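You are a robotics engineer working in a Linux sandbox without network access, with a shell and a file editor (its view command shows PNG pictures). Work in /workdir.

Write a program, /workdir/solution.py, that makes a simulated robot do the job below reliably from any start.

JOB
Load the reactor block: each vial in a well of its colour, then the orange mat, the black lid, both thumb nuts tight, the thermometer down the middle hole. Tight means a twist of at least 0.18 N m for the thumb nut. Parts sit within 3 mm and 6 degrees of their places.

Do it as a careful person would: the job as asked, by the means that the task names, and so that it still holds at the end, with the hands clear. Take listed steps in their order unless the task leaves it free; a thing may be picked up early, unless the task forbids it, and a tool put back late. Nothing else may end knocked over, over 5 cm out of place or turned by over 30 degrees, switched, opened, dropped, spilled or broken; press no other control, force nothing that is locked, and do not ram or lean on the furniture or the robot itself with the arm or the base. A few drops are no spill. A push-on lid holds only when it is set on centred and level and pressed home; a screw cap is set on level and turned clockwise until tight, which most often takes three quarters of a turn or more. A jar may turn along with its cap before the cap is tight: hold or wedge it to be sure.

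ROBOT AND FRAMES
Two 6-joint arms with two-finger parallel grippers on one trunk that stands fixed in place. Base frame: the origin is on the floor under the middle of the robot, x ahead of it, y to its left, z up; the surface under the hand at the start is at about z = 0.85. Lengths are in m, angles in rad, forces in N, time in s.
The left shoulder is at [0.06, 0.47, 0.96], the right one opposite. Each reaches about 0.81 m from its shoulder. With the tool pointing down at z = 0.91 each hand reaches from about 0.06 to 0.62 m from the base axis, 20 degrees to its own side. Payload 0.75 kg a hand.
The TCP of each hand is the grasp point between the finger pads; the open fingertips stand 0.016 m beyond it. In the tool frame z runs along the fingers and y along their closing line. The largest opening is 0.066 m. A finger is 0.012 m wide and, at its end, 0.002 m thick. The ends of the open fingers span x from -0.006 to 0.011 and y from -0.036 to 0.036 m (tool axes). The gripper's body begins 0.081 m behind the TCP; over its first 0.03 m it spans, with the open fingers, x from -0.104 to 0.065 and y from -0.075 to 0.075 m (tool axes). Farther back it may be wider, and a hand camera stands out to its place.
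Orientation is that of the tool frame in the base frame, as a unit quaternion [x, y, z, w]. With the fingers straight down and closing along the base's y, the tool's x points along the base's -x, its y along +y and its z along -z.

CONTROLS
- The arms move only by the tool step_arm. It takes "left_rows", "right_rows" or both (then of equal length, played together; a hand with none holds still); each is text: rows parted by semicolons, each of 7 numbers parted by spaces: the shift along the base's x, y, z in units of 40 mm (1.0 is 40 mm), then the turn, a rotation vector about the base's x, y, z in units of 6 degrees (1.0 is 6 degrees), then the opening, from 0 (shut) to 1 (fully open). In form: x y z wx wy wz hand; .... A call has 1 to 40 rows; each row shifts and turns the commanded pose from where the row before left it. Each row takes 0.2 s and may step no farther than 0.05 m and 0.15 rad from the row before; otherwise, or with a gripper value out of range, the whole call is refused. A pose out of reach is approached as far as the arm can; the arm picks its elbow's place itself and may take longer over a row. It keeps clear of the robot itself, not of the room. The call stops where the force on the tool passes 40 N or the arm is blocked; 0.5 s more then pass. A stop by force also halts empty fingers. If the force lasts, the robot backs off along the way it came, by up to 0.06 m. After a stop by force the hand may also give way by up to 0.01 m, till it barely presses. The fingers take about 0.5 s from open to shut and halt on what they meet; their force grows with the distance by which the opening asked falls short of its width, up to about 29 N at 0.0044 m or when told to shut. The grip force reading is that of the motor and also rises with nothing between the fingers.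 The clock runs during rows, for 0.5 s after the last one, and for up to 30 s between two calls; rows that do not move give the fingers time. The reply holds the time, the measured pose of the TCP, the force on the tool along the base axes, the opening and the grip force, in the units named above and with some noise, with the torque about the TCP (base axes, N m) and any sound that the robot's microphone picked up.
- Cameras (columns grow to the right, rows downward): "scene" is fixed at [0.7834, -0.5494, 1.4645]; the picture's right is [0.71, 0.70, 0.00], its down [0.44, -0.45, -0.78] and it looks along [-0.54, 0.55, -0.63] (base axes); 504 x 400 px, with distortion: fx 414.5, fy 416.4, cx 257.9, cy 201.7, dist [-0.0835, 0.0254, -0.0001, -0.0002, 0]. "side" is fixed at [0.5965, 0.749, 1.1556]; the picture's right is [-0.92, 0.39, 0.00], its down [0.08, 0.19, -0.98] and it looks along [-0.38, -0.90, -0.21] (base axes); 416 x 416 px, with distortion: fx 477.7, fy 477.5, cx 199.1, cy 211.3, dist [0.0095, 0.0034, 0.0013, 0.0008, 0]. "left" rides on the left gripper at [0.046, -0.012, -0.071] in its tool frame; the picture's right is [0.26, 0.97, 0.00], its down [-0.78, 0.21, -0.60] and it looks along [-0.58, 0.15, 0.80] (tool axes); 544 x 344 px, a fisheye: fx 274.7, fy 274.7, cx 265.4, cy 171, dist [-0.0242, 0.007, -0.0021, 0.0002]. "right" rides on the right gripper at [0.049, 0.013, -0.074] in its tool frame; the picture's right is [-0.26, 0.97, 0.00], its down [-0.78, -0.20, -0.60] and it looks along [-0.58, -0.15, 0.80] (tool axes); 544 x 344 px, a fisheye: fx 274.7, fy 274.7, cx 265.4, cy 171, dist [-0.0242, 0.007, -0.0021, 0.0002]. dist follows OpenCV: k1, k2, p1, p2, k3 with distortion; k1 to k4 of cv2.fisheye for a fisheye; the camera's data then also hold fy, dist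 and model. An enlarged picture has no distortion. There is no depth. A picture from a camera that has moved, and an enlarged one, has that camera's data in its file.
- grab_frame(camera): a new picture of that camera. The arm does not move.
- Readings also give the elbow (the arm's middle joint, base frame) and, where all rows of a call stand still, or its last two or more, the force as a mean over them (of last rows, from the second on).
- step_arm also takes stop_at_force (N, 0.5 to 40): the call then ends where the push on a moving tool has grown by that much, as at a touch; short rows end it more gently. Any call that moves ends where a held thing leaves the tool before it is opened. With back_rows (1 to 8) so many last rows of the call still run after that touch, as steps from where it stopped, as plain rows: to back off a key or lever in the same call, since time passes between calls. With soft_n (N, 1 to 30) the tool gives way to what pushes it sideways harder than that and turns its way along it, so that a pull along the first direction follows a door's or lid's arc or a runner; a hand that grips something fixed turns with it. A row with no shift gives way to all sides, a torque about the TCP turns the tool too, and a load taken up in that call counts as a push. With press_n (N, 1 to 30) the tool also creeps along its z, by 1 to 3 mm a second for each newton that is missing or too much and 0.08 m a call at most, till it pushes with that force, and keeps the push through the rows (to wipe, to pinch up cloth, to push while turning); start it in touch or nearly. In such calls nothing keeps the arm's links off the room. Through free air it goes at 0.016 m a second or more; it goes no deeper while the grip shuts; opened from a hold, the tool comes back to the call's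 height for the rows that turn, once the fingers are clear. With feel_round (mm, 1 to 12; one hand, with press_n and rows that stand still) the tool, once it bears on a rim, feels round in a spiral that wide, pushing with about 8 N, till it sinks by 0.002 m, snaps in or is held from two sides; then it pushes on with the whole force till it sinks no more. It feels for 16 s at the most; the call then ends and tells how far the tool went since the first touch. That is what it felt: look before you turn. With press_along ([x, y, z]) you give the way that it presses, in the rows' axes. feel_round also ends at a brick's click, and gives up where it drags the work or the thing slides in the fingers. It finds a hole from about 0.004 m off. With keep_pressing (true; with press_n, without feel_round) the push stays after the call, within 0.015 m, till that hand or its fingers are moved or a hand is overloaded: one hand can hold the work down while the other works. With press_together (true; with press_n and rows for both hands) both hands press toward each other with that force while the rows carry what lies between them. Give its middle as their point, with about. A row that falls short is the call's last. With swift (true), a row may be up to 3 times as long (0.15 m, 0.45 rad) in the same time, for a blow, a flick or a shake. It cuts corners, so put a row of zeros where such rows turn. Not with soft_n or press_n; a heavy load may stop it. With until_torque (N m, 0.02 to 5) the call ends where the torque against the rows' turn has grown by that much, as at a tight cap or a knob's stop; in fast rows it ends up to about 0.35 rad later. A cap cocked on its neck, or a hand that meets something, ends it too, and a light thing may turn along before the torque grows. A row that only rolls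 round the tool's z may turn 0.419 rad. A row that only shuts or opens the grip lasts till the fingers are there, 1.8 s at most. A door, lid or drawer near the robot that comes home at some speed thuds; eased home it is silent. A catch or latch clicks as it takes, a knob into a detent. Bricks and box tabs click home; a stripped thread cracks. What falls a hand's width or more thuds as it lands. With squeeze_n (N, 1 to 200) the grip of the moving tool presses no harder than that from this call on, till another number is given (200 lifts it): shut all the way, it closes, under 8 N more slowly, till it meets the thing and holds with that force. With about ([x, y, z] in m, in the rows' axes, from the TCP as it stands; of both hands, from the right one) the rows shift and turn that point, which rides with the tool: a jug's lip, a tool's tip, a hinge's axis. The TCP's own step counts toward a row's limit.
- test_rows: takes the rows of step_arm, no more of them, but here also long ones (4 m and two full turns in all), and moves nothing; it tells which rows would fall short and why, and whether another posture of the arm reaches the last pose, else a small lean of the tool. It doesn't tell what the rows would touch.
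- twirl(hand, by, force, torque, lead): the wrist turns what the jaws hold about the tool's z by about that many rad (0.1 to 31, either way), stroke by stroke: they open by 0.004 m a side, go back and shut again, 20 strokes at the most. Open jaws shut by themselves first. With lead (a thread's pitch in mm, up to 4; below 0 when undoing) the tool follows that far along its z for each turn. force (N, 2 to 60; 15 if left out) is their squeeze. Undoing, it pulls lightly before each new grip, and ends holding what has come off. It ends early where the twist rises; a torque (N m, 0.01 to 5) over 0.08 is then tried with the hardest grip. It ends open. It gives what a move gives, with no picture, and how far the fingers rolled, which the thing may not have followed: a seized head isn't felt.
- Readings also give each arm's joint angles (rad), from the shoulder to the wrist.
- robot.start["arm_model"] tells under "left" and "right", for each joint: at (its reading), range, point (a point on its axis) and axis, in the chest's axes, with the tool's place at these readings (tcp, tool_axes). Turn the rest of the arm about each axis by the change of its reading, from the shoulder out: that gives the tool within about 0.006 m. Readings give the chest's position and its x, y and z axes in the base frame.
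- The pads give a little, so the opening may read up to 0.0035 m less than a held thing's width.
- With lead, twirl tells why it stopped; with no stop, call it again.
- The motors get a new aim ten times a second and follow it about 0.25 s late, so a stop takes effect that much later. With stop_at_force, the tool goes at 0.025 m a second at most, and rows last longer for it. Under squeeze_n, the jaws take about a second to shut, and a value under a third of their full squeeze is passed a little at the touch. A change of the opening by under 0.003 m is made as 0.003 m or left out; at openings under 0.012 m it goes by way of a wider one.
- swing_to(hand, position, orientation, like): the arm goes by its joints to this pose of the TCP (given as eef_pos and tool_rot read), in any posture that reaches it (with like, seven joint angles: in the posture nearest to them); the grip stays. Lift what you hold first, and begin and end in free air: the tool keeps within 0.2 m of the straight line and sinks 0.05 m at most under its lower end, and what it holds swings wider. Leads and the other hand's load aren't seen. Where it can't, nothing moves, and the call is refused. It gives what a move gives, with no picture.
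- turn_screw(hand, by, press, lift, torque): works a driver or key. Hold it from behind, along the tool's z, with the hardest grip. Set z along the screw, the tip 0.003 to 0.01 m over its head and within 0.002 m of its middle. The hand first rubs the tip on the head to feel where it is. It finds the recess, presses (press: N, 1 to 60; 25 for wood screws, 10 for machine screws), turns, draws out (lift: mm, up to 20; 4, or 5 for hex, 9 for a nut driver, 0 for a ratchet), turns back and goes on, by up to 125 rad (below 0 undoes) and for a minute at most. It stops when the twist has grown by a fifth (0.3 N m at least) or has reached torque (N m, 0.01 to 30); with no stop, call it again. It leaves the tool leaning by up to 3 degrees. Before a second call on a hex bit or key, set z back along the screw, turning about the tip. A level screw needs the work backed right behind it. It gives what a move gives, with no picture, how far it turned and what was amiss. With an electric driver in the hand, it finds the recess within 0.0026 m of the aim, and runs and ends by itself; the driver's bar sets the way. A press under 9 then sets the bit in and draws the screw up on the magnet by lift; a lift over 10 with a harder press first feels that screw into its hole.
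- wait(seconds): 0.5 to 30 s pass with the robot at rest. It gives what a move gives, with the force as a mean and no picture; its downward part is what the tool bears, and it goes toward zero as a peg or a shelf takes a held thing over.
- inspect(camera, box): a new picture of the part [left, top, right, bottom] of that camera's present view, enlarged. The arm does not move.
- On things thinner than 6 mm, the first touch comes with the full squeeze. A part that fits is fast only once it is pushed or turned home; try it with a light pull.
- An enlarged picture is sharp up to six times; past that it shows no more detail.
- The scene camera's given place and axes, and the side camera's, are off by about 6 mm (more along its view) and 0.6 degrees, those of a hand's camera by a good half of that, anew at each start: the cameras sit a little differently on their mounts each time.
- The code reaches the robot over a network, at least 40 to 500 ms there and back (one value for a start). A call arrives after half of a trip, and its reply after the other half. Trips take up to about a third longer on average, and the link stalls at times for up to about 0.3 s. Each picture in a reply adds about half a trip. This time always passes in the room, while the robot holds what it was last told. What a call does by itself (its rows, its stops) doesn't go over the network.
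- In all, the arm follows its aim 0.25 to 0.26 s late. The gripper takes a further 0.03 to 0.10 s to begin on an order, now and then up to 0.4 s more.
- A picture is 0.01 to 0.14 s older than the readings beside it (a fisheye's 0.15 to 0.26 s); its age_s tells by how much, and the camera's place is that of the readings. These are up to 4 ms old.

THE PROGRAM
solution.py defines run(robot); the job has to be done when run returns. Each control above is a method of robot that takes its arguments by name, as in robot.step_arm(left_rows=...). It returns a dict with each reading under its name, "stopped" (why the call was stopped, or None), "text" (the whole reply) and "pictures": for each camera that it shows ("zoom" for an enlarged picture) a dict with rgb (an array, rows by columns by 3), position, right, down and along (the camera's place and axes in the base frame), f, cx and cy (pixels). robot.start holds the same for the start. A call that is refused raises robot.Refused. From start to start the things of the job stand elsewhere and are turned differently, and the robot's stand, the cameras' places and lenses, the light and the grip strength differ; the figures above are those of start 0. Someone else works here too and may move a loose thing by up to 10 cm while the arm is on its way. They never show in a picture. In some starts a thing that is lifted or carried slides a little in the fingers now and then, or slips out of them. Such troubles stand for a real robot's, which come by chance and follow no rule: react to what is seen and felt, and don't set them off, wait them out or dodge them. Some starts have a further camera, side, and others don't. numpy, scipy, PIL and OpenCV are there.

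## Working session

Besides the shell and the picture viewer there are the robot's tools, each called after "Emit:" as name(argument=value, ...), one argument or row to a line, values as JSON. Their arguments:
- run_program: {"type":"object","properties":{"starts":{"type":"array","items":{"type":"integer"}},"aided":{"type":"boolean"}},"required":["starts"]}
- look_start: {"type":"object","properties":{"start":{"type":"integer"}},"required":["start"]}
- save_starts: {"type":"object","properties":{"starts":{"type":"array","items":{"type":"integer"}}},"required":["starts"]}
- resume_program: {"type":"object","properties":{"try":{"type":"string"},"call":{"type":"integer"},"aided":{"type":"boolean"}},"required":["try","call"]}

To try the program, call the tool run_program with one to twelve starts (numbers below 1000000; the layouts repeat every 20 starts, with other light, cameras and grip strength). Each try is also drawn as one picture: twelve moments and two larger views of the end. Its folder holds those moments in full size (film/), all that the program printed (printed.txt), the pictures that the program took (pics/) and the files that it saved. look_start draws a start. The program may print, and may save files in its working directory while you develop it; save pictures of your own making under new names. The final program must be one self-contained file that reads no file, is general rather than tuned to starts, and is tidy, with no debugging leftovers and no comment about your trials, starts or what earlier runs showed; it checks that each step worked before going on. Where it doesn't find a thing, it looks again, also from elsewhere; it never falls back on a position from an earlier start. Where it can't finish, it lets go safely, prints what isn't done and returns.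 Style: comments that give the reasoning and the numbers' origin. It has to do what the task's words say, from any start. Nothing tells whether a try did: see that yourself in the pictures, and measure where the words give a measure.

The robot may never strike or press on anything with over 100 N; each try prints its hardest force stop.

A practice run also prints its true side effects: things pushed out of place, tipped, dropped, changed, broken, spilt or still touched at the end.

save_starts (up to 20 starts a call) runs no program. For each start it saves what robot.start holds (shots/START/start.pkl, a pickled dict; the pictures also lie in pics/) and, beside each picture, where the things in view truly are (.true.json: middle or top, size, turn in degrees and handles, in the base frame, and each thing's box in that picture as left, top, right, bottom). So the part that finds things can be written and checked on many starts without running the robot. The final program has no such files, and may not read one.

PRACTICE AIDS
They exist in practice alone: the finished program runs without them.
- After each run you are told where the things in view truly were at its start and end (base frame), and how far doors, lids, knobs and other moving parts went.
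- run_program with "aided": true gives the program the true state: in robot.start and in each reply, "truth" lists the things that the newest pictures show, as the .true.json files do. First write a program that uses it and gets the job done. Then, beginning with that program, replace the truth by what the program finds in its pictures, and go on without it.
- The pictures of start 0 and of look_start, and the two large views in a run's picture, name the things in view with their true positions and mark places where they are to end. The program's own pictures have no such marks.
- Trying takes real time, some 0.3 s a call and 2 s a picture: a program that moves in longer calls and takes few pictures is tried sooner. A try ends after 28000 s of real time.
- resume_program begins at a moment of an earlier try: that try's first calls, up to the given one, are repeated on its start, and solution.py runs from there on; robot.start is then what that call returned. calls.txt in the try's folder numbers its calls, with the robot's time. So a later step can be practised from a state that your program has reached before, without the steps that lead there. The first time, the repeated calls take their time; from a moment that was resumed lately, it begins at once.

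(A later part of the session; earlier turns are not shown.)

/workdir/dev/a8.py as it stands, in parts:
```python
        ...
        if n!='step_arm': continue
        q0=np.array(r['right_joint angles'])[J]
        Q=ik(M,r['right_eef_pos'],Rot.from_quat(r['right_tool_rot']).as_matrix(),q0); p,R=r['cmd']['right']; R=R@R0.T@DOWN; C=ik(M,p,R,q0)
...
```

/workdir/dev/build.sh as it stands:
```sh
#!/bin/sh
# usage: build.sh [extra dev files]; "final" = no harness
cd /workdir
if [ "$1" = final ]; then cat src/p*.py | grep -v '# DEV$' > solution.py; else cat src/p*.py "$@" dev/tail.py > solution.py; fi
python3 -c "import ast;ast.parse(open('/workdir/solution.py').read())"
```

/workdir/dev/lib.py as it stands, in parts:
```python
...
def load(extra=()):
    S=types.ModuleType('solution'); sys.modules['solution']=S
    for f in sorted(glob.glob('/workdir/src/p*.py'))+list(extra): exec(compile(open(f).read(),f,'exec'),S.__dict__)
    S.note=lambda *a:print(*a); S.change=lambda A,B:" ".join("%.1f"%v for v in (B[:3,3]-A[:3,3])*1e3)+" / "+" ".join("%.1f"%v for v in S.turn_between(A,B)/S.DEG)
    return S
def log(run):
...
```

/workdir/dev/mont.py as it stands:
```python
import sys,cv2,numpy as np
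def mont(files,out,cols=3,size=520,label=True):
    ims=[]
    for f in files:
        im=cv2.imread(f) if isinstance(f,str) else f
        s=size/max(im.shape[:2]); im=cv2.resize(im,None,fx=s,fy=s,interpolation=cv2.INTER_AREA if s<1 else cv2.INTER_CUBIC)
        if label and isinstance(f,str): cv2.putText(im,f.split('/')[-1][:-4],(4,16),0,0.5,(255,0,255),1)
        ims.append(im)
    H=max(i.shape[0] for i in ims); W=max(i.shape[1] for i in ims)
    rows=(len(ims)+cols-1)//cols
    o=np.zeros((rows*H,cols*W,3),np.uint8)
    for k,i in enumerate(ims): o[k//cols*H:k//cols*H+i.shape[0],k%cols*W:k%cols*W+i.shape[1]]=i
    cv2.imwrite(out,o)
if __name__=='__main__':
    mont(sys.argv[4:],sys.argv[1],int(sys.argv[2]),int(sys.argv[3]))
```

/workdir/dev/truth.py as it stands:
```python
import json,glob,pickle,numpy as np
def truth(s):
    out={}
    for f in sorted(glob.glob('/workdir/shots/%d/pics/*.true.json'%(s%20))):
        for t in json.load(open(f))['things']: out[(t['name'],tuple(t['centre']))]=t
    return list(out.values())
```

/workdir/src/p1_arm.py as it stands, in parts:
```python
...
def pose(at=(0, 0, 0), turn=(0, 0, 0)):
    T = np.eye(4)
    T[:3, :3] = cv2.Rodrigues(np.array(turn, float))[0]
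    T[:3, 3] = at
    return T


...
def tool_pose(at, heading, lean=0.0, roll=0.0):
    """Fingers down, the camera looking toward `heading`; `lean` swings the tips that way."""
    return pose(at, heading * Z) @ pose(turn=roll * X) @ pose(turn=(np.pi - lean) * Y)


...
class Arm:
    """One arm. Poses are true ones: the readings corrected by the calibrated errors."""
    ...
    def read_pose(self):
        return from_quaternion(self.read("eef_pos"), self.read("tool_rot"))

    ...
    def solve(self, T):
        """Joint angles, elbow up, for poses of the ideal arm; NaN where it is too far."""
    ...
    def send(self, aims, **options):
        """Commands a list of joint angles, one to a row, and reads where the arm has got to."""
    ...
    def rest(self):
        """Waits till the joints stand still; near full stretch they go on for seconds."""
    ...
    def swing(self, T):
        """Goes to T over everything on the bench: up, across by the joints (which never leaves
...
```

Emit:
run_program(
  starts=[40,57,46],
  aided=true,
)

```text
start 40: the program ran to its end; ended at 284 s after 172 calls; force stops 0; side effects: rx vial red1 is still touched; picture: runs/011_start40/film.png
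truly, at the start (base frame, m): reactor block middle [0.391, -0.184, 0.891], turned -84.0 degrees; red vial middle [0.433, -0.032, 0.872], turned 105.0 degrees; yellow vial middle [0.329, 0.196, 0.872], turned 158.0 degrees; green vial middle [0.268, -0.027, 0.872], turned -74.0 degrees; blue vial middle [0.259, 0.208, 0.872], turned 115.0 degrees; purple vial middle [0.349, -0.034, 0.872], turned -95.0 degrees; blue vial middle [0.301, 0.055, 0.876], turned 138.0 degrees; purple vial middle [0.248, 0.04, 0.872], turned 89.0 degrees; red vial middle [0.283, 0.161, 0.872], turned -157.0 degrees; yellow vial middle [0.258, 0.119, 0.872], turned 40.0 degrees; green vial middle [0.477, 0.232, 0.872], turned 76.0 degrees; seal mat middle [0.504, -0.164, 0.862], turned -85.0 degrees; reactor lid middle [0.275, -0.179, 0.865], turned -80.0 degrees; thermometer middle [0.469, 0.097, 0.904], turned -90.0 degrees; thumb nut middle [0.354, 0.098, 0.876], turned -144.0 degrees; thumb nut middle [0.356, 0.148, 0.858], turned 16.0 degrees
truly, at the end (base frame, m): reactor block middle [0.391, -0.184, 0.891], turned -84.0 degrees; red vial middle [0.408, -0.183, 0.906], turned -161.0 degrees; yellow vial middle [0.329, 0.196, 0.872], turned 158.0 degrees; green vial middle [0.268, -0.027, 0.872], turned -74.0 degrees; blue vial middle [0.259, 0.208, 0.872], turned 115.0 degrees; purple vial middle [0.404, -0.152, 0.88], turned 58.0 degrees; blue vial middle [0.301, 0.055, 0.876], turned 138.0 degrees; purple vial middle [0.248, 0.04, 0.872], turned 89.0 degrees; red vial middle [0.283, 0.161, 0.872], turned -157.0 degrees; yellow vial middle [0.258, 0.119, 0.872], turned 40.0 degrees; green vial middle [0.477, 0.232, 0.872], turned 76.0 degrees; seal mat middle [0.504, -0.164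, 0.862], turned -85.0 degrees; reactor lid middle [0.275, -0.179, 0.865], turned -80.0 degrees; thermometer middle [0.469, 0.097, 0.904], turned -90.0 degrees; thumb nut middle [0.354, 0.098, 0.876], turned -144.0 degrees; thumb nut middle [0.356, 0.148, 0.858], turned 16.0 degrees
ht_block(arm, goal[:3, 3]), 6 * MM)
    ~~~~~~~~~~~^^^^^^^^^^^^^^^^^^^^^^^^^^^^^^^^^^^^^^^^^^^^^^^^^^^^^^^^^^^^^^^^^^^^^^^^^^^^^^^^^^^^^^^^^^^^^^^^^^^^^^
  File "solution.py", line 1088, in thread
    raise Trouble(f"the {arm.load.name} doesn't go in")
<run_path>.Trouble: the red vial doesn't go in

start 57: the program ran to its end; ended at 258 s after 137 calls; force stops 0; side effects: rx vial red1 is still touched; picture: runs/011_start57/film.png
truly, at the start (base frame, m): reactor block middle [0.44, -0.01, 0.891], turned -90.0 degrees; red vial middle [0.35, 0.092, 0.872], turned 90.0 degrees; yellow vial middle [0.4, 0.375, 0.872], turned 58.0 degrees; green vial middle [0.52, 0.364, 0.872], turned -84.0 degrees; blue vial middle [0.438, 0.323, 0.872], turned -134.0 degrees; purple vial middle [0.387, 0.324, 0.872], turned -115.0 degrees; blue vial middle [0.393, 0.163, 0.876], turned -90.0 degrees; purple vial middle [0.469, 0.286, 0.872], turned -32.0 degrees; red vial middle [0.451, 0.121, 0.872], turned -61.0 degrees; yellow vial middle [0.299, 0.165, 0.872], turned -53.0 degrees; green vial middle [0.31, 0.096, 0.872], turned -145.0 degrees; seal mat middle [0.544, 0.001, 0.862], turned -91.0 degrees; reactor lid middle [0.331, -0.05, 0.865], turned -88.0 degrees; thermometer middle [0.519, 0.247, 0.904], turned -90.0 degrees; thumb nut middle [0.483, 0.094, 0.858], turned -44.0 degrees; thumb nut middle [0.35, 0.145, 0.876], turned 30.0 degrees
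truly, at the end (base frame, m): reactor block middle [0.44, -0.01, 0.891], turned -90.0 degrees; red vial middle [0.424, 0.05, 0.905], turned 166.0 degrees; yellow vial middle [0.4, 0.375, 0.872], turned 58.0 degrees; green vial middle [0.52, 0.364, 0.872], turned -84.0 degrees; blue vial middle [0.438, 0.323, 0.872], turned -134.0 degrees; purple vial middle [0.387, 0.324, 0.872], turned -115.0 degrees; blue vial middle [0.393, 0.163, 0.876], turned -90.0 degrees; purple vial middle [0.469, 0.286, 0.872], turned -32.0 degrees; red vial middle [0.451, 0.121, 0.872], turned -61.0 degrees; yellow vial middle [0.299, 0.165, 0.872], turned -53.0 degrees; green vial middle [0.31, 0.096, 0.872], turned -145.0 degrees; seal mat middle [0.544, 0.001, 0.862], turned -91.0 degrees; reactor lid middle [0.331, -0.05, 0.865], turned -88.0 degrees; thermometer middle [0.519, 0.247, 0.904], turned -90.0 degrees; thumb nut middle [0.483, 0.094, 0.858], turned -44.0 degrees; thumb nut middle [0.35, 0.145, 0.876], turned 30.0 degrees
ht_block(arm, goal[:3, 3]), 6 * MM)
    ~~~~~~~~~~~^^^^^^^^^^^^^^^^^^^^^^^^^^^^^^^^^^^^^^^^^^^^^^^^^^^^^^^^^^^^^^^^^^^^^^^^^^^^^^^^^^^^^^^^^^^^^^^^^^^^^^
  File "solution.py", line 1088, in thread
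    raise Trouble(f"the {arm.load.name} doesn't go in")
<run_path>.Trouble: the red vial doesn't go in

start 46: the program ran to its end; ended at 96 s after 71 calls; force stops 0; side effects: none; picture: runs/011_start46/film.png
truly, at the start (base frame, m): reactor block middle [0.366, -0.036, 0.891], turned -87.0 degrees; red vial middle [0.465, 0.091, 0.872], turned -174.0 degrees; yellow vial middle [0.297, 0.31, 0.872], turned -36.0 degrees; green vial middle [0.388, 0.109, 0.872], turned 31.0 degrees; blue vial middle [0.342, 0.113, 0.872], turned -160.0 degrees; purple vial middle [0.423, 0.12, 0.872], turned 77.0 degrees; blue vial middle [0.463, 0.301, 0.872], turned 2.0 degrees; purple vial middle [0.247, 0.297, 0.872], turned 72.0 degrees; red vial middle [0.253, 0.167, 0.872], turned 50.0 degrees; yellow vial middle [0.249, 0.213, 0.872], turned 82.0 degrees; green vial middle [0.408, 0.323, 0.872], turned 31.0 degrees; seal mat middle [0.486, -0.043, 0.862], turned -74.0 degrees; reactor lid middle [0.26, -0.017, 0.865], turned -91.0 degrees; thermometer middle [0.469, 0.247, 0.904], turned -90.0 degrees; thumb nut middle [0.264, 0.117, 0.858], turned 21.0 degrees; thumb nut middle [0.352, 0.312, 0.858], turned 144.0 degrees
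truly, at the end (base frame, m): reactor block middle [0.366, -0.036, 0.891], turned -87.0 degrees; red vial middle [0.465, 0.091, 0.872], turned -174.0 degrees; yellow vial middle [0.297, 0.31, 0.872], turned -36.0 degrees; green vial middle [0.388, 0.109, 0.872], turned 31.0 degrees; blue vial middle [0.342, 0.113, 0.872], turned -160.0 degrees; purple vial middle [0.423, 0.12, 0.872], turned 77.0 degrees; blue vial middle [0.463, 0.301, 0.872], turned 2.0 degrees; purple vial middle [0.247, 0.297, 0.872], turned 72.0 degrees; red vial middle [0.253, 0.167, 0.872], turned 50.0 degrees; yellow vial middle [0.249, 0.213, 0.872], turned 82.0 degrees; green vial middle [0.408, 0.323, 0.872], turned 31.0 degrees; seal mat middle [0.486, -0.043, 0.862], turned -74.0 degrees; reactor lid middle [0.26, -0.017, 0.865], turned -91.0 degrees; thermometer middle [0.469, 0.247, 0.904], turned -90.0 degrees; thumb nut middle [0.264, 0.117, 0.858], turned 21.0 degrees; thumb nut middle [0.352, 0.312, 0.858], turned 144.0 degrees
olution.py", line 1159, in run
    job.survey(); from_truth(job,robot); checkpoint(job,'survey')
    ~~~~~~~~~~^^
  File "solution.py", line 1113, in survey
    raise Trouble("the pictures don't agree on the block and the rack")
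<run_path>.Trouble: the pictures don't agree on the block and the rack
```

```bash
cd /workdir && for s in 40 57 46; do grep -v '^ ' runs/011_start$s/notes.txt | cut -c1-120 | head -48; done
```

```text
68 97 cal [[9, 7], [6, 7]] [0.35 0.37 0.37] 0.21
68 97 CHECKPOINT survey
68 97 route purple vial right to goal cost 4.3 0.0 0.3 lean [0, 0]
76 129 check purple vial 0.98 -0.9 0.9 -1.8 / 0.6 -0.1 -0.0
85 144 grip purple vial 0.0135 19.4 0.1 0.3 0.1 / 0.1 -0.1 -0.1
89 147 load purple vial 1.0 -1.3 -0.3 -1.1 / 0.0 0.2 -0.0 pad [ 0.2 -1.1 36. ]
95 160 load purple vial 0.87 0.2 -0.5 -0.2 / 0.8 0.1 -0.0 pad [ 0.1 -0.9 35.8]
95 160 block 1.0 0.7 0.2 0.7 / -0.3 0.1 -0.1
101 170 aim 0.8 -1.3 0.4 / 0.2 0.5 0.0
102 172 lag 4.0 1.0 0.8 4.4 / 0.7 0.4 -0.0 [4.9 4.5 3.1]
106 175 load purple vial 0.81 0.0 0.1 -0.1 / -0.2 -0.0 0.0 pad [ 0.1 -0.9 35.7]
106 175 block 1.0 0.6 0.3 0.8 / -0.2 0.1 -0.1
107 177 aim -0.1 0.2 -0.7 / -0.3 -0.2 -0.0
108 179 lag 0.8 -1.8 -0.4 0.0 / -0.5 -0.1 0.1 [-2.5 -3.  -1.3]
109 182 home 2.4 -1.4 -0.1 2.4 / 0.0 0.0 0.1 [-4.  -2.5  4.5]
113 186 check purple vial 0.48 1.9 2.7 4.5 / 2.9 -1.2 -0.0
113 186 CHECKPOINT v1
113 186 route red vial right to goal cost 5.0 0.2 0.9 lean [10, 10]
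119 200 check red vial 0.9 -0.5 -0.4 0.6 / -0.1 0.2 0.0
126 211 grip red vial 0.0143 20.2 -0.2 -0.2 -0.4 / 0.3 -0.1 -0.0
129 214 load red vial 0.94 -1.9 0.3 -0.5 / 0.0 -0.3 0.0 pad [ 1.4  0.5 36.4]
136 229 load red vial 0.87 0.1 -0.2 -0.0 / 0.2 0.1 0.0 pad [ 1.4  0.5 36.4]
136 229 block 0.98 0.4 0.6 0.6 / -0.2 -0.1 0.0
142 239 aim -0.9 -1.1 -0.4 / -0.0 0.8 0.2
143 241 lag -0.1 -1.1 -0.7 -0.5 / -0.0 0.8 0.2 [-3.  -1.1 -1.1]
144 244 home 3.7 -0.8 -0.2 3.7 / 0.1 0.0 0.2 [0.7 0.8 7.5]
147 247 load red vial 0.76 -0.3 -0.4 0.1 / 0.5 -0.3 0.1 pad [ 1.5  0.5 36.6]
147 247 block 0.97 0.6 0.4 0.6 / -0.2 0.0 0.0
149 250 aim 0.0 0.2 0.6 / 0.2 0.4 -0.4
150 253 lag 5.2 0.8 2.5 5.7 / 1.0 -0.0 -0.2 [2.1 1.4 4.5]
154 256 load red vial 0.85 0.1 -0.0 -0.3 / 0.1 0.0 0.0 pad [ 1.4  0.5 36.3]
154 256 block 0.98 0.6 0.4 0.7 / -0.2 -0.0 0.0
160 265 aim 0.7 0.8 -0.6 / -0.1 0.3 -0.2
161 268 lag 6.1 1.4 2.1 5.5 / 0.4 -0.2 -0.3 [-7.6 -5.8  3.3]
164 270 load red vial 0.73 -1.0 -0.2 -0.6 / 0.2 -1.5 0.0 pad [ 1.5  0.5 35.9]
164 270 block 0.97 0.5 0.7 0.7 / -0.2 0.0 0.1
170 280 aim -0.8 -0.9 -0.9 / -1.4 -0.0 -0.1
171 282 lag 5.0 -0.2 2.7 4.1 / -0.7 -0.4 -0.4 [ 4.8  3.5 11.6]
172 283 Traceback (most recent call last):
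<run_path>.Trouble: the red vial doesn't go in

70 115 cal [[9, 6], [5, 8]] [0.21 0.25 0.28] 0.16
70 115 CHECKPOINT survey
70 115 route red vial left to goal cost 4.9 0.0 0.8 lean [0, 0]
75 143 check red vial 0.94 1.5 0.9 0.4 / -0.2 -0.0 0.0
86 164 grip red vial 0.0142 16.8 0.0 0.4 -0.7 / 0.3 -0.1 -0.2
89 167 load red vial 1.0 0.5 0.9 -0.6 / -0.2 0.0 0.0 pad [ 0.5 -0.3 35.7]
99 185 load red vial 0.94 -0.2 0.0 0.1 / -0.1 -0.1 -0.0 pad [ 0.4 -0.3 35.9]
99 185 block 1.0 -0.4 1.0 0.5 / -0.0 0.1 0.2
105 196 aim 1.0 0.7 1.6 / 0.1 -0.2 -0.0
106 199 lag -4.4 1.1 0.4 -2.8 / 0.1 -0.2 -0.0 [ 12.6 -17.    2.8]
107 201 home 5.4 0.9 -0.2 5.4 / -0.3 -0.1 0.1 [ 1.9 -1.4  1.5]
111 206 load red vial 0.91 -0.2 0.1 -0.3 / -0.2 -0.5 -0.0 pad [ 0.5 -0.3 35.5]
111 206 block 1.0 -0.5 0.9 0.4 / -0.0 0.1 0.1
117 217 aim 0.8 -1.5 3.7 / -0.3 -0.3 0.3
118 219 lag -0.8 0.5 0.3 2.9 / 0.2 -0.1 0.3 [-6.8  9.7 -6.7]
119 222 home 3.8 1.0 -0.1 3.8 / -0.5 -0.2 0.1 [-4.1  5.3 -2.9]
122 226 load red vial 0.94 -0.4 -0.0 0.2 / 0.1 -0.5 0.0 pad [ 0.4 -0.3 35.7]
122 226 block 1.0 -0.3 1.0 0.5 / 0.0 0.1 0.1
123 228 aim 0.2 0.2 0.9 / -0.2 0.1 -0.1
124 231 lag -2.3 0.3 0.8 -1.4 / -0.1 0.2 0.0 [ 12.6 -14.6   2.9]
125 234 home 3.3 1.1 -0.1 3.3 / 0.0 -0.3 0.1 [  9.3 -10.7   8.5]
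128 238 load red vial 0.88 -0.1 0.0 0.1 / -0.0 -0.0 -0.0 pad [ 0.3 -0.4 35.8]
128 238 block 1.0 -0.5 1.1 0.5 / 0.0 0.1 0.1
134 249 aim 0.1 -0.5 1.0 / 0.0 -0.3 -0.3
135 252 lag 1.8 0.7 -0.2 2.8 / -0.0 -0.4 -0.2 [ 6.6 -7.5  2.6]
136 255 home 3.2 0.6 0.1 3.2 / -0.3 -0.3 0.2 [ 2.7 -2.   4.7]
137 258 Traceback (most recent call last):
<run_path>.Trouble: the red vial doesn't go in

71 96 Traceback (most recent call last):
<run_path>.Trouble: the pictures don't agree on the block and the rack
```

```bash
cd /workdir && cat >> dev/lib.py <<'E'
def commands(S,L,h):
    """per step_arm call of arm h: (index, commanded joint path, read joints, reply)"""
    a=S.Arm(types.SimpleNamespace(start=L[0][2]),h); T=S.tool_pose(L[0][2][h+'_eef_pos'],0); out=[]
    for i,(n,k,r) in enumerate(L):
        if h+'_rows' in k:
            path=[]
            for row in k[h+'_rows'].split(';'):
                v=np.array(row.split(),float); p=T[:3,3]+v[:3]*.04; T=S.pose(turn=v[3:6]*6*S.DEG)@T; T[:3,3]=p; path.append(a.solve(T))
            a.reply=r; out.append((i,np.array(path),a.solve(a.read_pose()),r))
    return out
E
cat > dev/c9.py <<'E'
from lib import *
S=load(); np.set_printoptions(precision=1,suppress=True,linewidth=200)
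L=log(sys.argv[1]); h=sys.argv[2]; C=commands(S,L,h); lo,hi=map(int,sys.argv[3:5])
f=lambda v:' '.join('%5.1f'%x for x in v*1e3)
for (i0,p0,q0,r0),(i,p,q,r) in zip(C,C[1:]):
    if i==lo: print('q',q)
    if lo<=i<=hi: print(i,'%.1f'%(r['time']-r0['time']),len(p),'| lead',f(p[-2 if len(p)>1 else 0]-p[-1]),'| dcmd',f(p[-1]-p0[-1]),'| dq',f(q-q0),'| c-q',f(p[-1]-q))
E
cd dev; python3 c9.py 011_start57 left 96 125; python3 c9.py 011_start40 right 92 109
```

```text
q [-0.9  0.8  0.7  0.   1.6 -2.2]
96 1.0 1 | lead   0.0   0.0   0.0   0.0   0.0   0.0 | dcmd   0.0   0.0   0.0   0.0   0.0   0.0 | dq   0.0   0.9  -2.4   0.0   1.5   0.1 | c-q  -0.2 -14.9  -3.6  -3.4 -12.6  -1.6
97 1.1 1 | lead   0.0   0.0   0.0   0.0   0.0   0.0 | dcmd   0.0   0.0   0.0   0.0   0.0   0.0 | dq  -0.8  -2.0   2.8   1.9  -2.8  -0.8 | c-q   0.6 -12.8  -6.4  -5.3  -9.8  -0.8
98 1.2 1 | lead   0.0   0.0   0.0   0.0   0.0   0.0 | dcmd   0.0   0.0   0.0   0.0   0.0   0.0 | dq   0.1  -0.4   0.1  -0.0   0.3   0.1 | c-q   0.5 -12.4  -6.5  -5.3 -10.1  -0.9
100 2.2 4 | lead   2.5 -11.5   9.0  -3.5  -3.5   0.0 | dcmd   1.6  -4.3  19.7  -4.1 -17.3  -0.0 | dq   0.6   1.8   5.0  -4.2 -12.7   0.1 | c-q   1.5 -18.4   8.2  -5.2 -14.7  -1.0
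101 2.0 5 | lead  -0.0  11.5  -0.0   3.5   3.5   0.0 | dcmd  -0.0   1.9   0.0   2.3   7.3   0.0 | dq  -0.2   0.7   6.1   0.5  13.3  -0.1 | c-q   1.8 -17.2   2.1  -3.4 -20.6  -0.9
102 1.7 4 | lead   2.5 -11.5   9.0   0.0  -3.5   0.0 | dcmd   1.3  -6.7   8.6  -0.0 -17.9  -0.0 | dq   2.9  -2.3  12.9  -0.5 -26.7   3.5 | c-q   0.1 -21.7  -2.2  -2.9 -11.8  -4.3
103 1.7 4 | lead  -2.5 -11.5  -9.0  -0.0   3.5  -3.0 | dcmd  -1.6  -4.4  -4.3   0.0   8.8  -2.9 | dq  -1.0  -3.1 -12.9  -0.1  12.0  -1.7 | c-q  -0.6 -22.9   6.4  -2.9 -15.0  -5.5
104 2.1 5 | lead  -0.0  11.5   0.0  -3.5   3.5  -0.0 | dcmd   0.0   3.4   0.0  -1.4   3.8   0.0 | dq   0.1   1.0  -3.1  -5.8  10.2   0.1 | c-q  -0.6 -20.6   9.5   1.5 -21.4  -5.6
105 1.8 5 | lead  -0.0  11.5   0.0   3.5  -3.5   0.0 | dcmd  -0.0   4.0   0.0   4.2  -3.9  -0.0 | dq  -0.3  -1.5   4.6   9.9  -7.4  -0.2 | c-q  -0.4 -15.2   4.9  -4.1 -17.8  -5.4
106 2.5 8 | lead   0.0 -11.5   9.0  -0.0  -3.5   0.0 | dcmd  -0.0  -0.6  27.8  -0.0 -27.2  -0.0 | dq  -0.3   1.1  39.4  -0.0 -40.4  -0.7 | c-q  -0.0 -16.8  -6.6  -4.1  -4.6  -4.7
107 2.6 9 | lead  -0.0  11.5   9.0  -3.5  -3.5  -0.0 | dcmd   0.0   3.6  64.3  -4.0 -67.7  -0.0 | dq   1.8   0.0  52.9  -6.0 -56.8   0.1 | c-q  -1.8 -13.3   4.8  -2.0 -15.5  -4.8
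108 2.5 8 | lead  -2.5  11.5  -9.0   3.5   3.5   0.0 | dcmd  -1.6  -1.7 -92.4   1.6  98.1  -0.0 | dq  -1.9   7.1 -107.6   4.1 106.4  -1.1 | c-q  -1.5 -22.1  20.0  -4.5 -23.7  -3.7
109 1.1 1 | lead   0.0   0.0   0.0   0.0   0.0   0.0 | dcmd   0.0   0.0   0.0   0.0   0.0   0.0 | dq  -0.0  -0.1   0.4   0.0  -0.4   1.5 | c-q  -1.5 -22.0  19.5  -4.5 -23.3  -5.2
110 1.0 1 | lead   0.0   0.0   0.0   0.0   0.0   0.0 | dcmd   0.0   0.0   0.0   0.0   0.0   0.0 | dq  -0.1  -0.4   1.1  -0.0  -0.7  -0.2 | c-q  -1.3 -21.6  18.4  -4.5 -22.6  -5.1
112 2.5 5 | lead   0.0  11.5  -0.0  -3.5   3.5   0.0 | dcmd   0.0   3.5   0.0  -2.8   1.6  -0.0 | dq  -0.8  -3.2  12.3  -4.0  -6.9  -1.1 | c-q  -0.6 -14.9   6.2  -3.4 -14.2  -3.9
113 1.8 5 | lead  -0.0  -0.0   0.0   3.5  -3.5  -0.0 | dcmd  -0.0   0.0  -0.0   2.8  -1.5   0.0 | dq   0.1   0.4  -0.7   0.0   0.3   0.1 | c-q  -0.7 -15.3   6.9  -0.6 -16.0  -4.1
114 1.9 5 | lead  -0.0  -0.0   0.0   3.5  -3.5  -0.0 | dcmd   0.0   0.0  -0.0   2.5  -1.2   0.0 | dq   0.1   0.8   7.7   8.0  -8.7  -0.1 | c-q  -0.8 -16.1  -0.8  -6.1  -8.5  -4.0
115 1.7 4 | lead   2.5 -11.5   9.0  -3.5  -3.5   3.0 | dcmd   2.3 -16.0  20.7 -10.9 -15.9   2.3 | dq   2.5  -9.0  17.7 -12.1 -12.4   0.4 | c-q  -0.9 -23.1   2.2  -4.8 -12.0  -2.1
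116 1.7 4 | lead  -0.0 -11.5   9.0   3.5  -3.5   3.0 | dcmd   0.0  -7.0   3.0   1.2  -3.5   1.9 | dq   0.5  -3.6   8.1  -0.1  -8.5   4.6 | c-q  -1.4 -26.4  -2.9  -3.5  -6.9  -4.9
117 1.7 4 | lead  -0.0 -11.5  -9.0   3.5   3.5  -3.0 | dcmd   0.0  -3.3  -5.1   1.4   5.1  -2.8 | dq  -1.4  -2.7 -18.5   1.8  11.3  -8.1 | c-q   0.0 -27.0  10.5  -3.9 -13.2   0.4
118 2.4 8 | lead   0.0   0.0   9.0  -0.0  -3.5  -0.0 | dcmd   0.0  -0.0  27.6   0.0 -27.1   0.0 | dq   0.8   1.9  25.8   2.2 -19.8   0.0 | c-q  -0.8 -28.9  12.2  -6.1 -20.5   0.4
119 2.9 10 | lead   0.0  11.5   9.0  -3.5  -3.5   3.0 | dcmd  -0.0   4.5  81.6  -2.3 -87.4   6.0 | dq   2.9  -4.6  85.9  -6.2 -91.3   7.8 | c-q  -3.7 -19.9   7.9  -2.1 -16.6  -1.5
120 2.7 9 | lead  -2.5  11.5  -9.0   3.5   3.5  -3.0 | dcmd  -2.9   2.2 -105.3   3.0 111.6  -2.6 | dq  -7.8  -1.5 -101.5   6.1 107.1  -2.1 | c-q   1.2 -16.1   4.2  -5.2 -12.0  -1.9
121 1.2 1 | lead   0.0   0.0   0.0   0.0   0.0   0.0 | dcmd   0.0   0.0   0.0   0.0   0.0   0.0 | dq  -0.1   0.5  -0.8   0.0   0.4  -0.1 | c-q   1.3 -16.5   5.0  -5.2 -12.4  -1.8
123 2.2 4 | lead   2.5  -0.0   9.0  -3.5  -3.5   3.0 | dcmd   8.0  -0.0   9.9  -9.9  -8.2   2.9 | dq  10.4  -1.8   9.7 -14.1  -7.7   7.3 | c-q  -1.0 -14.8   5.2  -1.0 -12.9  -6.3
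124 2.5 8 | lead   0.0   0.0   9.0   0.0  -3.5   0.0 | dcmd  -0.0  -0.0  26.4  -0.0 -26.5  -0.0 | dq   0.8   0.6  33.1   0.1 -31.8  -1.4 | c-q  -1.8 -15.4  -1.5  -1.1  -7.7  -4.9
125 2.9 9 | lead  -2.5  11.5   9.0   3.5  -3.5  -3.0 | dcmd  -3.1   8.1  60.5   4.1 -69.4  -1.7 | dq  -3.5   6.6  52.0   8.0 -62.9  -3.9 | c-q  -1.5 -14.0   6.9  -5.1 -14.3  -2.7
q [ 0.8  0.4  1.4 -0.   1.4  2.5]
92 1.8 6 | lead  -2.5  11.5   9.0   3.5  -3.5  -3.0 | dcmd  -3.9  33.2 136.2   8.8 -171.3  -2.3 | dq  -5.3  28.0 139.3   7.3 -169.9  -4.0 | c-q  -0.9  -9.5   4.1   5.2 -21.4   4.9
93 1.4 4 | lead   2.5  11.5   9.0   3.5  -3.5   3.0 | dcmd   1.5  17.0  29.3   1.5 -45.7   1.7 | dq  -0.9  16.6  30.8   5.7 -49.7  -0.7 | c-q   1.6  -9.2   2.6   1.0 -17.4   7.3
94 0.8 1 | lead   0.0   0.0   0.0   0.0   0.0   0.0 | dcmd   0.0   0.0   0.0   0.0   0.0   0.0 | dq   0.0   0.0   0.0   0.0   0.0   0.0 | c-q   1.6  -9.2   2.6   1.0 -17.4   7.3
96 2.1 5 | lead   0.0  11.5  -0.0  -3.5  -3.5  -0.0 | dcmd  -0.0   4.9   0.0  -3.3  -2.0  -0.0 | dq   0.4   1.1   1.1  -8.1   2.1   2.4 | c-q   1.1  -5.3   1.5   5.8 -21.5   4.9
97 1.6 5 | lead   0.0  11.5   0.0   3.5  -3.5  -0.0 | dcmd  -0.0   3.1   0.0   4.0  -5.3  -0.0 | dq  -0.3   7.9  -1.2   6.1  -7.0  -1.6 | c-q   1.5 -10.1   2.7   3.7 -19.8   6.5
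98 1.6 5 | lead  -0.0 -11.5  -0.0  -3.5   3.5   0.0 | dcmd  -0.0  -4.0   0.0  -1.5   3.0  -0.0 | dq   0.8  -0.4  -0.6  -2.2  -0.8   1.3 | c-q   0.7 -13.7   3.3   4.3 -16.0   5.2
99 1.6 5 | lead   0.0 -11.5  -0.0  -3.5   3.5   0.0 | dcmd   0.0  -3.2   0.0  -0.8   4.5   0.0 | dq   0.1  -3.7   1.5   0.2   6.2  -0.0 | c-q   0.6 -13.2   1.9   3.3 -17.6   5.3
100 1.6 5 | lead  -0.0   0.0  -0.0  -3.5  -3.5  -0.0 | dcmd   0.0  -0.0   0.0  -1.3  -3.5   0.0 | dq   0.0  -0.7   0.0  -0.1  -1.4   0.1 | c-q   0.5 -12.6   1.8   2.1 -19.8   5.2
101 1.6 5 | lead  -0.0   0.0  -0.0  -3.5  -3.5  -0.0 | dcmd   0.0   0.0   0.0  -1.3  -2.0   0.0 | dq  -0.8   0.5  -2.0  -6.2   1.8   0.7 | c-q   1.3 -13.1   3.8   7.0 -23.5   4.5
102 2.2 8 | lead   0.0  11.5   9.0   0.0  -3.5   0.0 | dcmd   0.0   7.2  15.9  -0.0 -23.2   0.0 | dq   0.2   2.0  10.9   5.7 -21.1  -0.6 | c-q   1.1  -7.8   8.9   1.3 -25.6   5.1
103 1.6 4 | lead   2.5 -11.5  -9.0  -3.5   3.5   3.0 | dcmd   7.4  -6.2  -9.3 -14.1  19.1  10.5 | dq   9.6  -1.9  -5.9 -16.3  13.0  13.3 | c-q  -1.1 -12.2   5.5   3.5 -19.5   2.2
104 0.8 1 | lead   0.0   0.0   0.0   0.0   0.0   0.0 | dcmd   0.0   0.0   0.0   0.0   0.0   0.0 | dq   0.9   0.2  -0.3  -1.9   2.2   1.4 | c-q  -2.0 -12.4   5.8   5.5 -21.7   0.8
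105 0.8 1 | lead   0.0   0.0   0.0   0.0   0.0   0.0 | dcmd   0.0   0.0   0.0   0.0   0.0   0.0 | dq   0.0  -0.1  -0.2   0.0   0.3  -0.0 | c-q  -2.0 -12.3   6.0   5.5 -22.0   0.9
107 1.8 5 | lead   0.0   0.0  -0.0  -3.5  -3.5  -0.0 | dcmd  -0.0  -0.0   0.0  -0.8  -1.3  -0.0 | dq   0.1  -0.5   0.4  -0.1  -1.9   0.1 | c-q  -2.1 -11.8   5.6   4.8 -21.4   0.7
108 2.2 8 | lead  -0.0  11.5   9.0   0.0  -3.5  -0.0 | dcmd   0.0   7.4  15.8  -0.0 -23.2   0.0 | dq   1.7   4.3  17.9  -0.1 -18.2  -0.1 | c-q  -3.8  -8.8   3.4   4.9 -26.4   0.8
109 2.6 10 | lead  -2.5  11.5   9.0   3.5  -3.5  -3.0 | dcmd  -5.5  27.0  40.0   6.9 -71.8  -4.8 | dq  -3.6  20.8  41.6   7.2 -67.1  -5.6 | c-q  -5.6  -2.6   1.9   4.5 -31.1   1.6
```

```bash
cd /workdir && cat > dev/c9.py <<'E'
from lib import *
S=load(); np.set_printoptions(precision=1,suppress=True,linewidth=200)
L=log(sys.argv[1]); h=sys.argv[2]; C=commands(S,L,h); lo,hi=map(int,sys.argv[3:5])
f=lambda v:' '.join('%4.0f'%x for x in v*1e3); J=[0,1,3,4,5,6]
sg=None
for (i0,p0,q0,r0),(i,p,q,r) in zip(C,C[1:]):
    j=np.array(r[h+'_joint angles'])[J]; j0=np.array(r0[h+'_joint angles'])[J]
    if i==lo: print('q',q.round(3).tolist(),j.tolist()); off=j-q
    if lo<=i<=hi: print(i,len(p),'| ld',f(p[-2 if len(p)>1 else 0]-p[-1]),'| dc',f(p[-1]-p0[-1]),'| dj',f(j-j0),'| c-j',f(p[-1]-j+off),'| q-j',f(q-j+off),'| dp',(np.subtract(r[h+'_eef_pos'],r0[h+'_eef_pos'])*1e3))
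E
cd dev; python3 c9.py 011_start57 left 96 125
```

```text
q [-0.867, 0.797, 0.74, 0.038, 1.604, -2.22] [0.867, 0.794, 0.744, -0.038, 1.6, 2.22]
96 1 | ld    0    0    0    0    0    0 | dc    0    0    0    0    0    0 | dj    0    0   -1    0    0    0 | c-j   -0  -15   -4   -3  -13   -2 | q-j    0    0    0    0    0    0 | dp [ 0.1 -0.1  0.2]
97 1 | ld    0    0    0    0    0    0 | dc    0    0    0    0    0    0 | dj    0    0    0    0    0    0 | c-j   -0  -15   -4   -3  -13   -2 | q-j   -1   -2    3    2   -3   -1 | dp [ 0.  -0.1  0.3]
98 1 | ld    0    0    0    0    0    0 | dc    0    0    0    0    0    0 | dj    0    0    0    0    0    0 | c-j   -0  -15   -4   -3  -13   -2 | q-j   -1   -2    3    2   -3   -1 | dp [0.  0.1 0.2]
100 4 | ld    3  -11    9   -3   -3    0 | dc    2   -4   20   -4  -17   -0 | dj    0    0    8    3  -15    0 | c-j    1  -19    8  -10  -15   -2 | q-j   -0   -1   -0   -5   -0   -1 | dp [ 0.6 -1.5 -2.5]
101 5 | ld   -0   12   -0    3    4    0 | dc   -0    2    0    2    7    0 | dj    0    2    4   -2   15    0 | c-j    1  -19    4   -6  -23   -2 | q-j   -0   -2    2   -3   -2   -1 | dp [-2.5  2.9 -2.2]
102 4 | ld    3  -12    9    0   -3    0 | dc    1   -7    9   -0  -18   -0 | dj   -1   -2   12    2  -27   -3 | c-j    4  -24    1   -8  -13    1 | q-j    4   -2    3   -5   -2    6 | dp [ 3.  -1.2 -2.6]
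103 4 | ld   -3  -11   -9   -0    3   -3 | dc   -2   -4   -4    0    9   -3 | dj    0   -3  -14    0   14    1 | c-j    2  -25   11   -8  -19   -2 | q-j    3   -2    4   -5   -4    3 | dp [-0.3 -0.5  5.6]
104 5 | ld   -0   11    0   -4    3   -0 | dc    0    3    0   -1    4    0 | dj    0    0    0    5    8    0 | c-j    2  -22   11  -14  -23   -2 | q-j    3   -1    1  -16   -1    3 | dp [-1.8  0.4  0.3]
105 5 | ld   -0   11    0    4   -3    0 | dc   -0    4    0    4   -4   -0 | dj    0    0    0   -8   -3    0 | c-j    2  -18   11   -2  -24   -2 | q-j    2   -3    6    2   -6    3 | dp [ 1.8  0.7 -0.5]
106 8 | ld    0  -12    9   -0   -4    0 | dc   -0   -1   28   -0  -27   -0 | dj    1    0   44   -2  -44    2 | c-j    1  -19   -6   -0   -7   -4 | q-j    1   -2    1    4   -2    0 | dp [  0.   -0.3 -12.4]
107 9 | ld   -0   11    9   -3   -3   -0 | dc    0    4   64   -4  -68   -0 | dj   -1    0   52    5  -57    0 | c-j    2  -15    7   -9  -18   -4 | q-j    4   -2    2   -7   -2    0 | dp [ -0.1  -0.2 -15.9]
108 8 | ld   -3   12   -9    3    4    0 | dc   -2   -2  -92    2   98   -0 | dj    1    5 -103   -2  104    0 | c-j   -1  -22   17   -6  -23   -4 | q-j    1    0   -3   -1    0   -1 | dp [ 0.2 -0.6 28.3]
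109 1 | ld    0    0    0    0    0    0 | dc    0    0    0    0    0    0 | dj    0    0    0    0    0    0 | c-j   -1  -22   17   -6  -23   -4 | q-j    1    0   -2   -1   -0    1 | dp [ 0.   0.  -0.1]
110 1 | ld    0    0    0    0    0    0 | dc    0    0    0    0    0    0 | dj    0    0    0   -1    0    0 | c-j   -1  -22   17   -5  -23   -4 | q-j    1   -0   -1   -0   -1    1 | dp [-0.1  0.  -0.1]
112 5 | ld    0   12   -0   -3    4    0 | dc    0    3    0   -3    2   -0 | dj    0    0    5    7   -3    0 | c-j   -1  -18   12  -14  -19   -4 | q-j    0   -3    6  -11   -5   -1 | dp [-1.5 -0.1 -1.9]
113 5 | ld   -0   -0    0    4   -4   -0 | dc   -0    0   -0    3   -1    0 | dj    0    0    0   -2    0    0 | c-j   -1  -18   12  -10  -20   -4 | q-j    0   -3    5   -9   -4   -0 | dp [0.1 0.  0. ]
114 5 | ld   -0   -0    0    4   -4   -0 | dc    0    0   -0    3   -1    0 | dj    0    0   11   -9  -11    0 | c-j   -1  -18    1    2  -11   -4 | q-j    0   -2    2    8   -2   -1 | dp [ 1.4  0.9 -2.7]
115 4 | ld    2  -12    9   -4   -4    3 | dc    2  -16   21  -11  -16    2 | dj   -1   -9   17   14  -12    0 | c-j    3  -25    5  -23  -14   -2 | q-j    4   -2    3  -18   -2   -0 | dp [-1.3 -0.1 -0.4]
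116 4 | ld   -0  -11    9    4   -3    3 | dc    0   -7    3    1   -3    2 | dj    0   -2    5   -2   -5   -5 | c-j    3  -30    3  -20  -13    5 | q-j    4   -4    6  -16   -6   10 | dp [ 0.3  0.  -0.4]
117 4 | ld   -0  -11   -9    4    4   -3 | dc    0   -3   -5    1    5   -3 | dj    0   -3  -19    0   10    9 | c-j    3  -31   17  -18  -18   -7 | q-j    3   -4    6  -15   -5   -8 | dp [ 0.6 -1.4  7.1]
118 8 | ld    0    0    9   -0   -3   -0 | dc    0   -0   28    0  -27    0 | dj   -2    0   32   -1  -22    0 | c-j    5  -31   12  -17  -23   -7 | q-j    6   -2    0  -11   -2   -8 | dp [-0.1  1.5 -8.8]
119 10 | ld    0   11    9   -4   -4    3 | dc   -0    4   82   -2  -87    6 | dj   -2   -5   87    5  -93   -9 | c-j    7  -21    7  -25  -17    8 | q-j   10   -1   -1  -23   -1    9 | dp [  0.3   0.2 -23.2]
120 9 | ld   -2   12   -9    3    4   -3 | dc   -3    2 -105    3  112   -3 | dj    7    0 -105   -5  110    3 | c-j   -3  -19    7  -17  -16    2 | q-j   -4   -3    3  -11   -4    4 | dp [-2.3 -2.1 31.3]
121 1 | ld    0    0    0    0    0    0 | dc    0    0    0    0    0    0 | dj    0    0    0    0    0    0 | c-j   -3  -19    7  -17  -16    2 | q-j   -4   -2    2  -11   -3    4 | dp [ 0.  -0.1  0. ]
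123 4 | ld    2   -0    9   -4   -4    3 | dc    8   -0   10  -10   -8    3 | dj  -10   -2    7   14   -7   -8 | c-j   15  -17   10  -41  -17   13 | q-j   16   -2    4  -40   -4   19 | dp [ 2.   2.2 -2. ]
124 8 | ld    0    0    9    0   -3    0 | dc   -0   -0   26   -0  -27   -0 | dj    0    0   35   -2  -35    1 | c-j   15  -17    1  -39   -8   12 | q-j   17   -1    3  -38   -1   17 | dp [  0.1   0.6 -10.3]
125 9 | ld   -2   12    9    3   -3   -3 | dc   -3    8   60    4  -69   -2 | dj    3    7   51   -9  -59    4 | c-j    9  -16   11  -26  -19    6 | q-j   10   -2    4  -20   -5    9 | dp [  0.4  -1.  -19.2]
```

```bash
cd /workdir
cat > dev/e8.py <<'E'
def run(robot):
    a=Arm(robot,'right'); T={t['name']:t for t in robot.start['truth']}
    r={-0.184:.44,-0.171:.53,-0.164:.565}[T['reactor block']['centre'][1]]
    a.swing(tool_pose([.06+r*.75,-.47+r*.66,.975],.6)); a.rest(); c=a.aim.copy(); E=np.eye(6)*1e-3; M=[]
    def go(tag,path): a.send(list(path)); M.append((tag,len(robot.log)-1))
    for k in list(range(1,17))+list(range(15,-1,-1)): go('A',[c+E[4]*k])
    rng=np.random.default_rng(1); W=E[3]+E[4]
    for k in range(8):
        o=c+E[3]*rng.uniform(12,25)+E[4]*rng.uniform(12,25); t=c+E[3]*rng.uniform(-2,2)+E[4]*rng.uniform(-2,2)
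        go('B1',[o,o,t]); go('B3',[o,o,*np.linspace(o,t,5)[1:]])
    for k in range(10):
        t=c+E[3]*rng.uniform(-4,4)+E[4]*rng.uniform(-4,4)
        go('C',[t+W*v for v in (14,-12,10,-8,7,-6,5,-4,3,-2,0)])
    for k in range(10):
        t=c+E[3]*rng.uniform(-4,4)+E[4]*rng.uniform(-4,4)
        go('C2',[t+W*v for v in (10,10,-8,-8,6,6,-5,-5,4,4,-3,-3,0)])
    for k in range(4):
        go('D+',[t+E[1]*v for v in (12,18,24,30)]); go('D-',[t+E[1]*v for v in (0,-12,-12,0)])
    D=np.array([2.5,11,9,4,4,3])*1e-3
    for k in range(10):
        t=c+rng.uniform(-6,6,6)*1e-3
        go('F',[t+D*v for v in (2.5,-2.2,2,-1.8,1.6,-1.4,1.3,-1.2,1.1,-1,.9,-.8,.6,-.4,0)])
    for k in range(8):
        t=c+rng.uniform(-6,6,6)*1e-3; o=t+np.array([10,-30,-30,15,15,10])*1e-3
        go('G',[o,o,*np.linspace(o,t,4)[1:]])
    _pickle.dump(M,open('marks.pkl','wb')); print(c.round(2))
E
dev/build.sh dev/e8.py
```

```text
(no output)
```

Emit:
run_program(
  starts=[60,43,48],
  aided=true,
)

```text
start 60: the program ran to its end; ended at 179 s after 96 calls; force stops 0; side effects: none; picture: runs/012_start60/film.png
truly, at the start (base frame, m): reactor block middle [0.391, -0.184, 0.891], turned -84.0 degrees; red vial middle [0.433, -0.032, 0.872], turned 105.0 degrees; yellow vial middle [0.329, 0.196, 0.872], turned 158.0 degrees; green vial middle [0.268, -0.027, 0.872], turned -74.0 degrees; blue vial middle [0.259, 0.208, 0.872], turned 115.0 degrees; purple vial middle [0.349, -0.034, 0.872], turned -95.0 degrees; blue vial middle [0.301, 0.055, 0.876], turned 138.0 degrees; purple vial middle [0.247, 0.04, 0.872], turned 89.0 degrees; red vial middle [0.283, 0.161, 0.872], turned -157.0 degrees; yellow vial middle [0.258, 0.119, 0.872], turned 40.0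 degrees; green vial middle [0.477, 0.232, 0.872], turned 76.0 degrees; seal mat middle [0.504, -0.164, 0.862], turned -85.0 degrees; reactor lid middle [0.275, -0.179, 0.865], turned -80.0 degrees; thermometer middle [0.469, 0.097, 0.904], turned -90.0 degrees; thumb nut middle [0.354, 0.098, 0.876], turned -144.0 degrees; thumb nut middle [0.356, 0.148, 0.858], turned 16.0 degrees
truly, at the end (base frame, m): reactor block middle [0.391, -0.184, 0.891], turned -84.0 degrees; red vial middle [0.433, -0.032, 0.872], turned 105.0 degrees; yellow vial middle [0.329, 0.196, 0.872], turned 158.0 degrees; green vial middle [0.268, -0.027, 0.872], turned -74.0 degrees; blue vial middle [0.259, 0.208, 0.872], turned 115.0 degrees; purple vial middle [0.349, -0.034, 0.872], turned -95.0 degrees; blue vial middle [0.301, 0.055, 0.876], turned 138.0 degrees; purple vial middle [0.247, 0.04, 0.872], turned 89.0 degrees; red vial middle [0.283, 0.161, 0.872], turned -157.0 degrees; yellow vial middle [0.258, 0.119, 0.872], turned 40.0 degrees; green vial middle [0.477, 0.232, 0.872], turned 76.0 degrees; seal mat middle [0.504, -0.164, 0.862], turned -85.0 degrees; reactor lid middle [0.275, -0.179, 0.865], turned -80.0 degrees; thermometer middle [0.469, 0.097, 0.904], turned -90.0 degrees; thumb nut middle [0.354, 0.098, 0.876], turned -144.0 degrees; thumb nut middle [0.356, 0.148, 0.858], turned 16.0 degrees
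[0.72 0.29 1.47 0.   1.38 0.12]

start 43: the program ran to its end; ended at 194 s after 96 calls; force stops 0; side effects: none; picture: runs/012_start43/film.png
truly, at the start (base frame, m): reactor block middle [0.378, -0.171, 0.891], turned -90.0 degrees; red vial middle [0.479, 0.148, 0.872], turned 160.0 degrees; yellow vial middle [0.379, 0.237, 0.872], turned 109.0 degrees; green vial middle [0.412, -0.034, 0.872], turned -28.0 degrees; blue vial middle [0.259, 0.048, 0.872], turned 127.0 degrees; purple vial middle [0.391, 0.193, 0.872], turned 156.0 degrees; blue vial middle [0.427, 0.055, 0.876], turned 163.0 degrees; purple vial middle [0.353, -0.042, 0.872], turned -80.0 degrees; red vial middle [0.468, -0.041, 0.872], turned 171.0 degrees; yellow vial middle [0.386, 0.154, 0.872], turned 3.0 degrees; green vial middle [0.441, 0.146, 0.872], turned -24.0 degrees; seal mat middle [0.473, -0.173, 0.862], turned -96.0 degrees; reactor lid middle [0.278, -0.155, 0.865], turned -92.0 degrees; thermometer middle [0.469, 0.097, 0.904], turned -90.0 degrees; thumb nut middle [0.269, 0.151, 0.858], turned 95.0 degrees; thumb nut middle [0.325, 0.158, 0.858], turned -33.0 degrees
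truly, at the end (base frame, m): reactor block middle [0.378, -0.171, 0.891], turned -90.0 degrees; red vial middle [0.479, 0.148, 0.872], turned 160.0 degrees; yellow vial middle [0.379, 0.237, 0.872], turned 109.0 degrees; green vial middle [0.412, -0.034, 0.872], turned -28.0 degrees; blue vial middle [0.259, 0.048, 0.872], turned 127.0 degrees; purple vial middle [0.391, 0.193, 0.872], turned 156.0 degrees; blue vial middle [0.427, 0.055, 0.876], turned 163.0 degrees; purple vial middle [0.353, -0.042, 0.872], turned -80.0 degrees; red vial middle [0.468, -0.041, 0.872], turned 171.0 degrees; yellow vial middle [0.386, 0.154, 0.872], turned 3.0 degrees; green vial middle [0.441, 0.146, 0.872], turned -24.0 degrees; seal mat middle [0.473, -0.173, 0.862], turned -96.0 degrees; reactor lid middle [0.278, -0.155, 0.865], turned -92.0 degrees; thermometer middle [0.469, 0.097, 0.904], turned -90.0 degrees; thumb nut middle [0.269, 0.151, 0.858], turned 95.0 degrees; thumb nut middle [0.325, 0.158, 0.858], turned -33.0 degrees
[ 0.72  0.64  0.88 -0.    1.6   0.13]

start 48: the program ran to its end; ended at 202 s after 101 calls; force stops 0; side effects: none; picture: runs/012_start48/film.png
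truly, at the start (base frame, m): reactor block middle [0.382, -0.164, 0.891], turned -89.0 degrees; red vial middle [0.36, 0.156, 0.872], turned 152.0 degrees; yellow vial middle [0.441, -0.079, 0.872], turned 128.0 degrees; green vial middle [0.412, 0.173, 0.872], turned 83.0 degrees; blue vial middle [0.302, 0.148, 0.872], turned 173.0 degrees; purple vial middle [0.419, 0.241, 0.872], turned -124.0 degrees; blue vial middle [0.248, 0.022, 0.872], turned 122.0 degrees; purple vial middle [0.246, -0.027, 0.872], turned -73.0 degrees; red vial middle [0.419, -0.034, 0.872], turned 23.0 degrees; yellow vial middle [0.324, 0.214, 0.872], turned 28.0 degrees; green vial middle [0.458, 0.187, 0.872], turned -121.0 degrees; seal mat middle [0.496, -0.228, 0.862], turned -90.0 degrees; reactor lid middle [0.265, -0.16, 0.865], turned -95.0 degrees; thermometer middle [0.469, 0.097, 0.904], turned -90.0 degrees; thumb nut middle [0.297, -0.042, 0.858], turned -26.0 degrees; thumb nut middle [0.372, 0.057, 0.876], turned -132.0 degrees
truly, at the end (base frame, m): reactor block middle [0.382, -0.164, 0.891], turned -89.0 degrees; red vial middle [0.36, 0.156, 0.872], turned 152.0 degrees; yellow vial middle [0.441, -0.079, 0.872], turned 128.0 degrees; green vial middle [0.412, 0.173, 0.872], turned 83.0 degrees; blue vial middle [0.302, 0.148, 0.872], turned 173.0 degrees; purple vial middle [0.419, 0.241, 0.872], turned -124.0 degrees; blue vial middle [0.248, 0.022, 0.872], turned 122.0 degrees; purple vial middle [0.246, -0.027, 0.872], turned -73.0 degrees; red vial middle [0.419, -0.034, 0.872], turned 23.0 degrees; yellow vial middle [0.324, 0.214, 0.872], turned 28.0 degrees; green vial middle [0.458, 0.187, 0.872], turned -121.0 degrees; seal mat middle [0.496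, -0.228, 0.862], turned -90.0 degrees; reactor lid middle [0.265, -0.16, 0.865], turned -95.0 degrees; thermometer middle [0.469, 0.097, 0.904], turned -90.0 degrees; thumb nut middle [0.297, -0.042, 0.858], turned -26.0 degrees; thumb nut middle [0.372, 0.057, 0.876], turned -132.0 degrees
[ 0.73  0.91  0.38 -0.    1.83  0.13]
```

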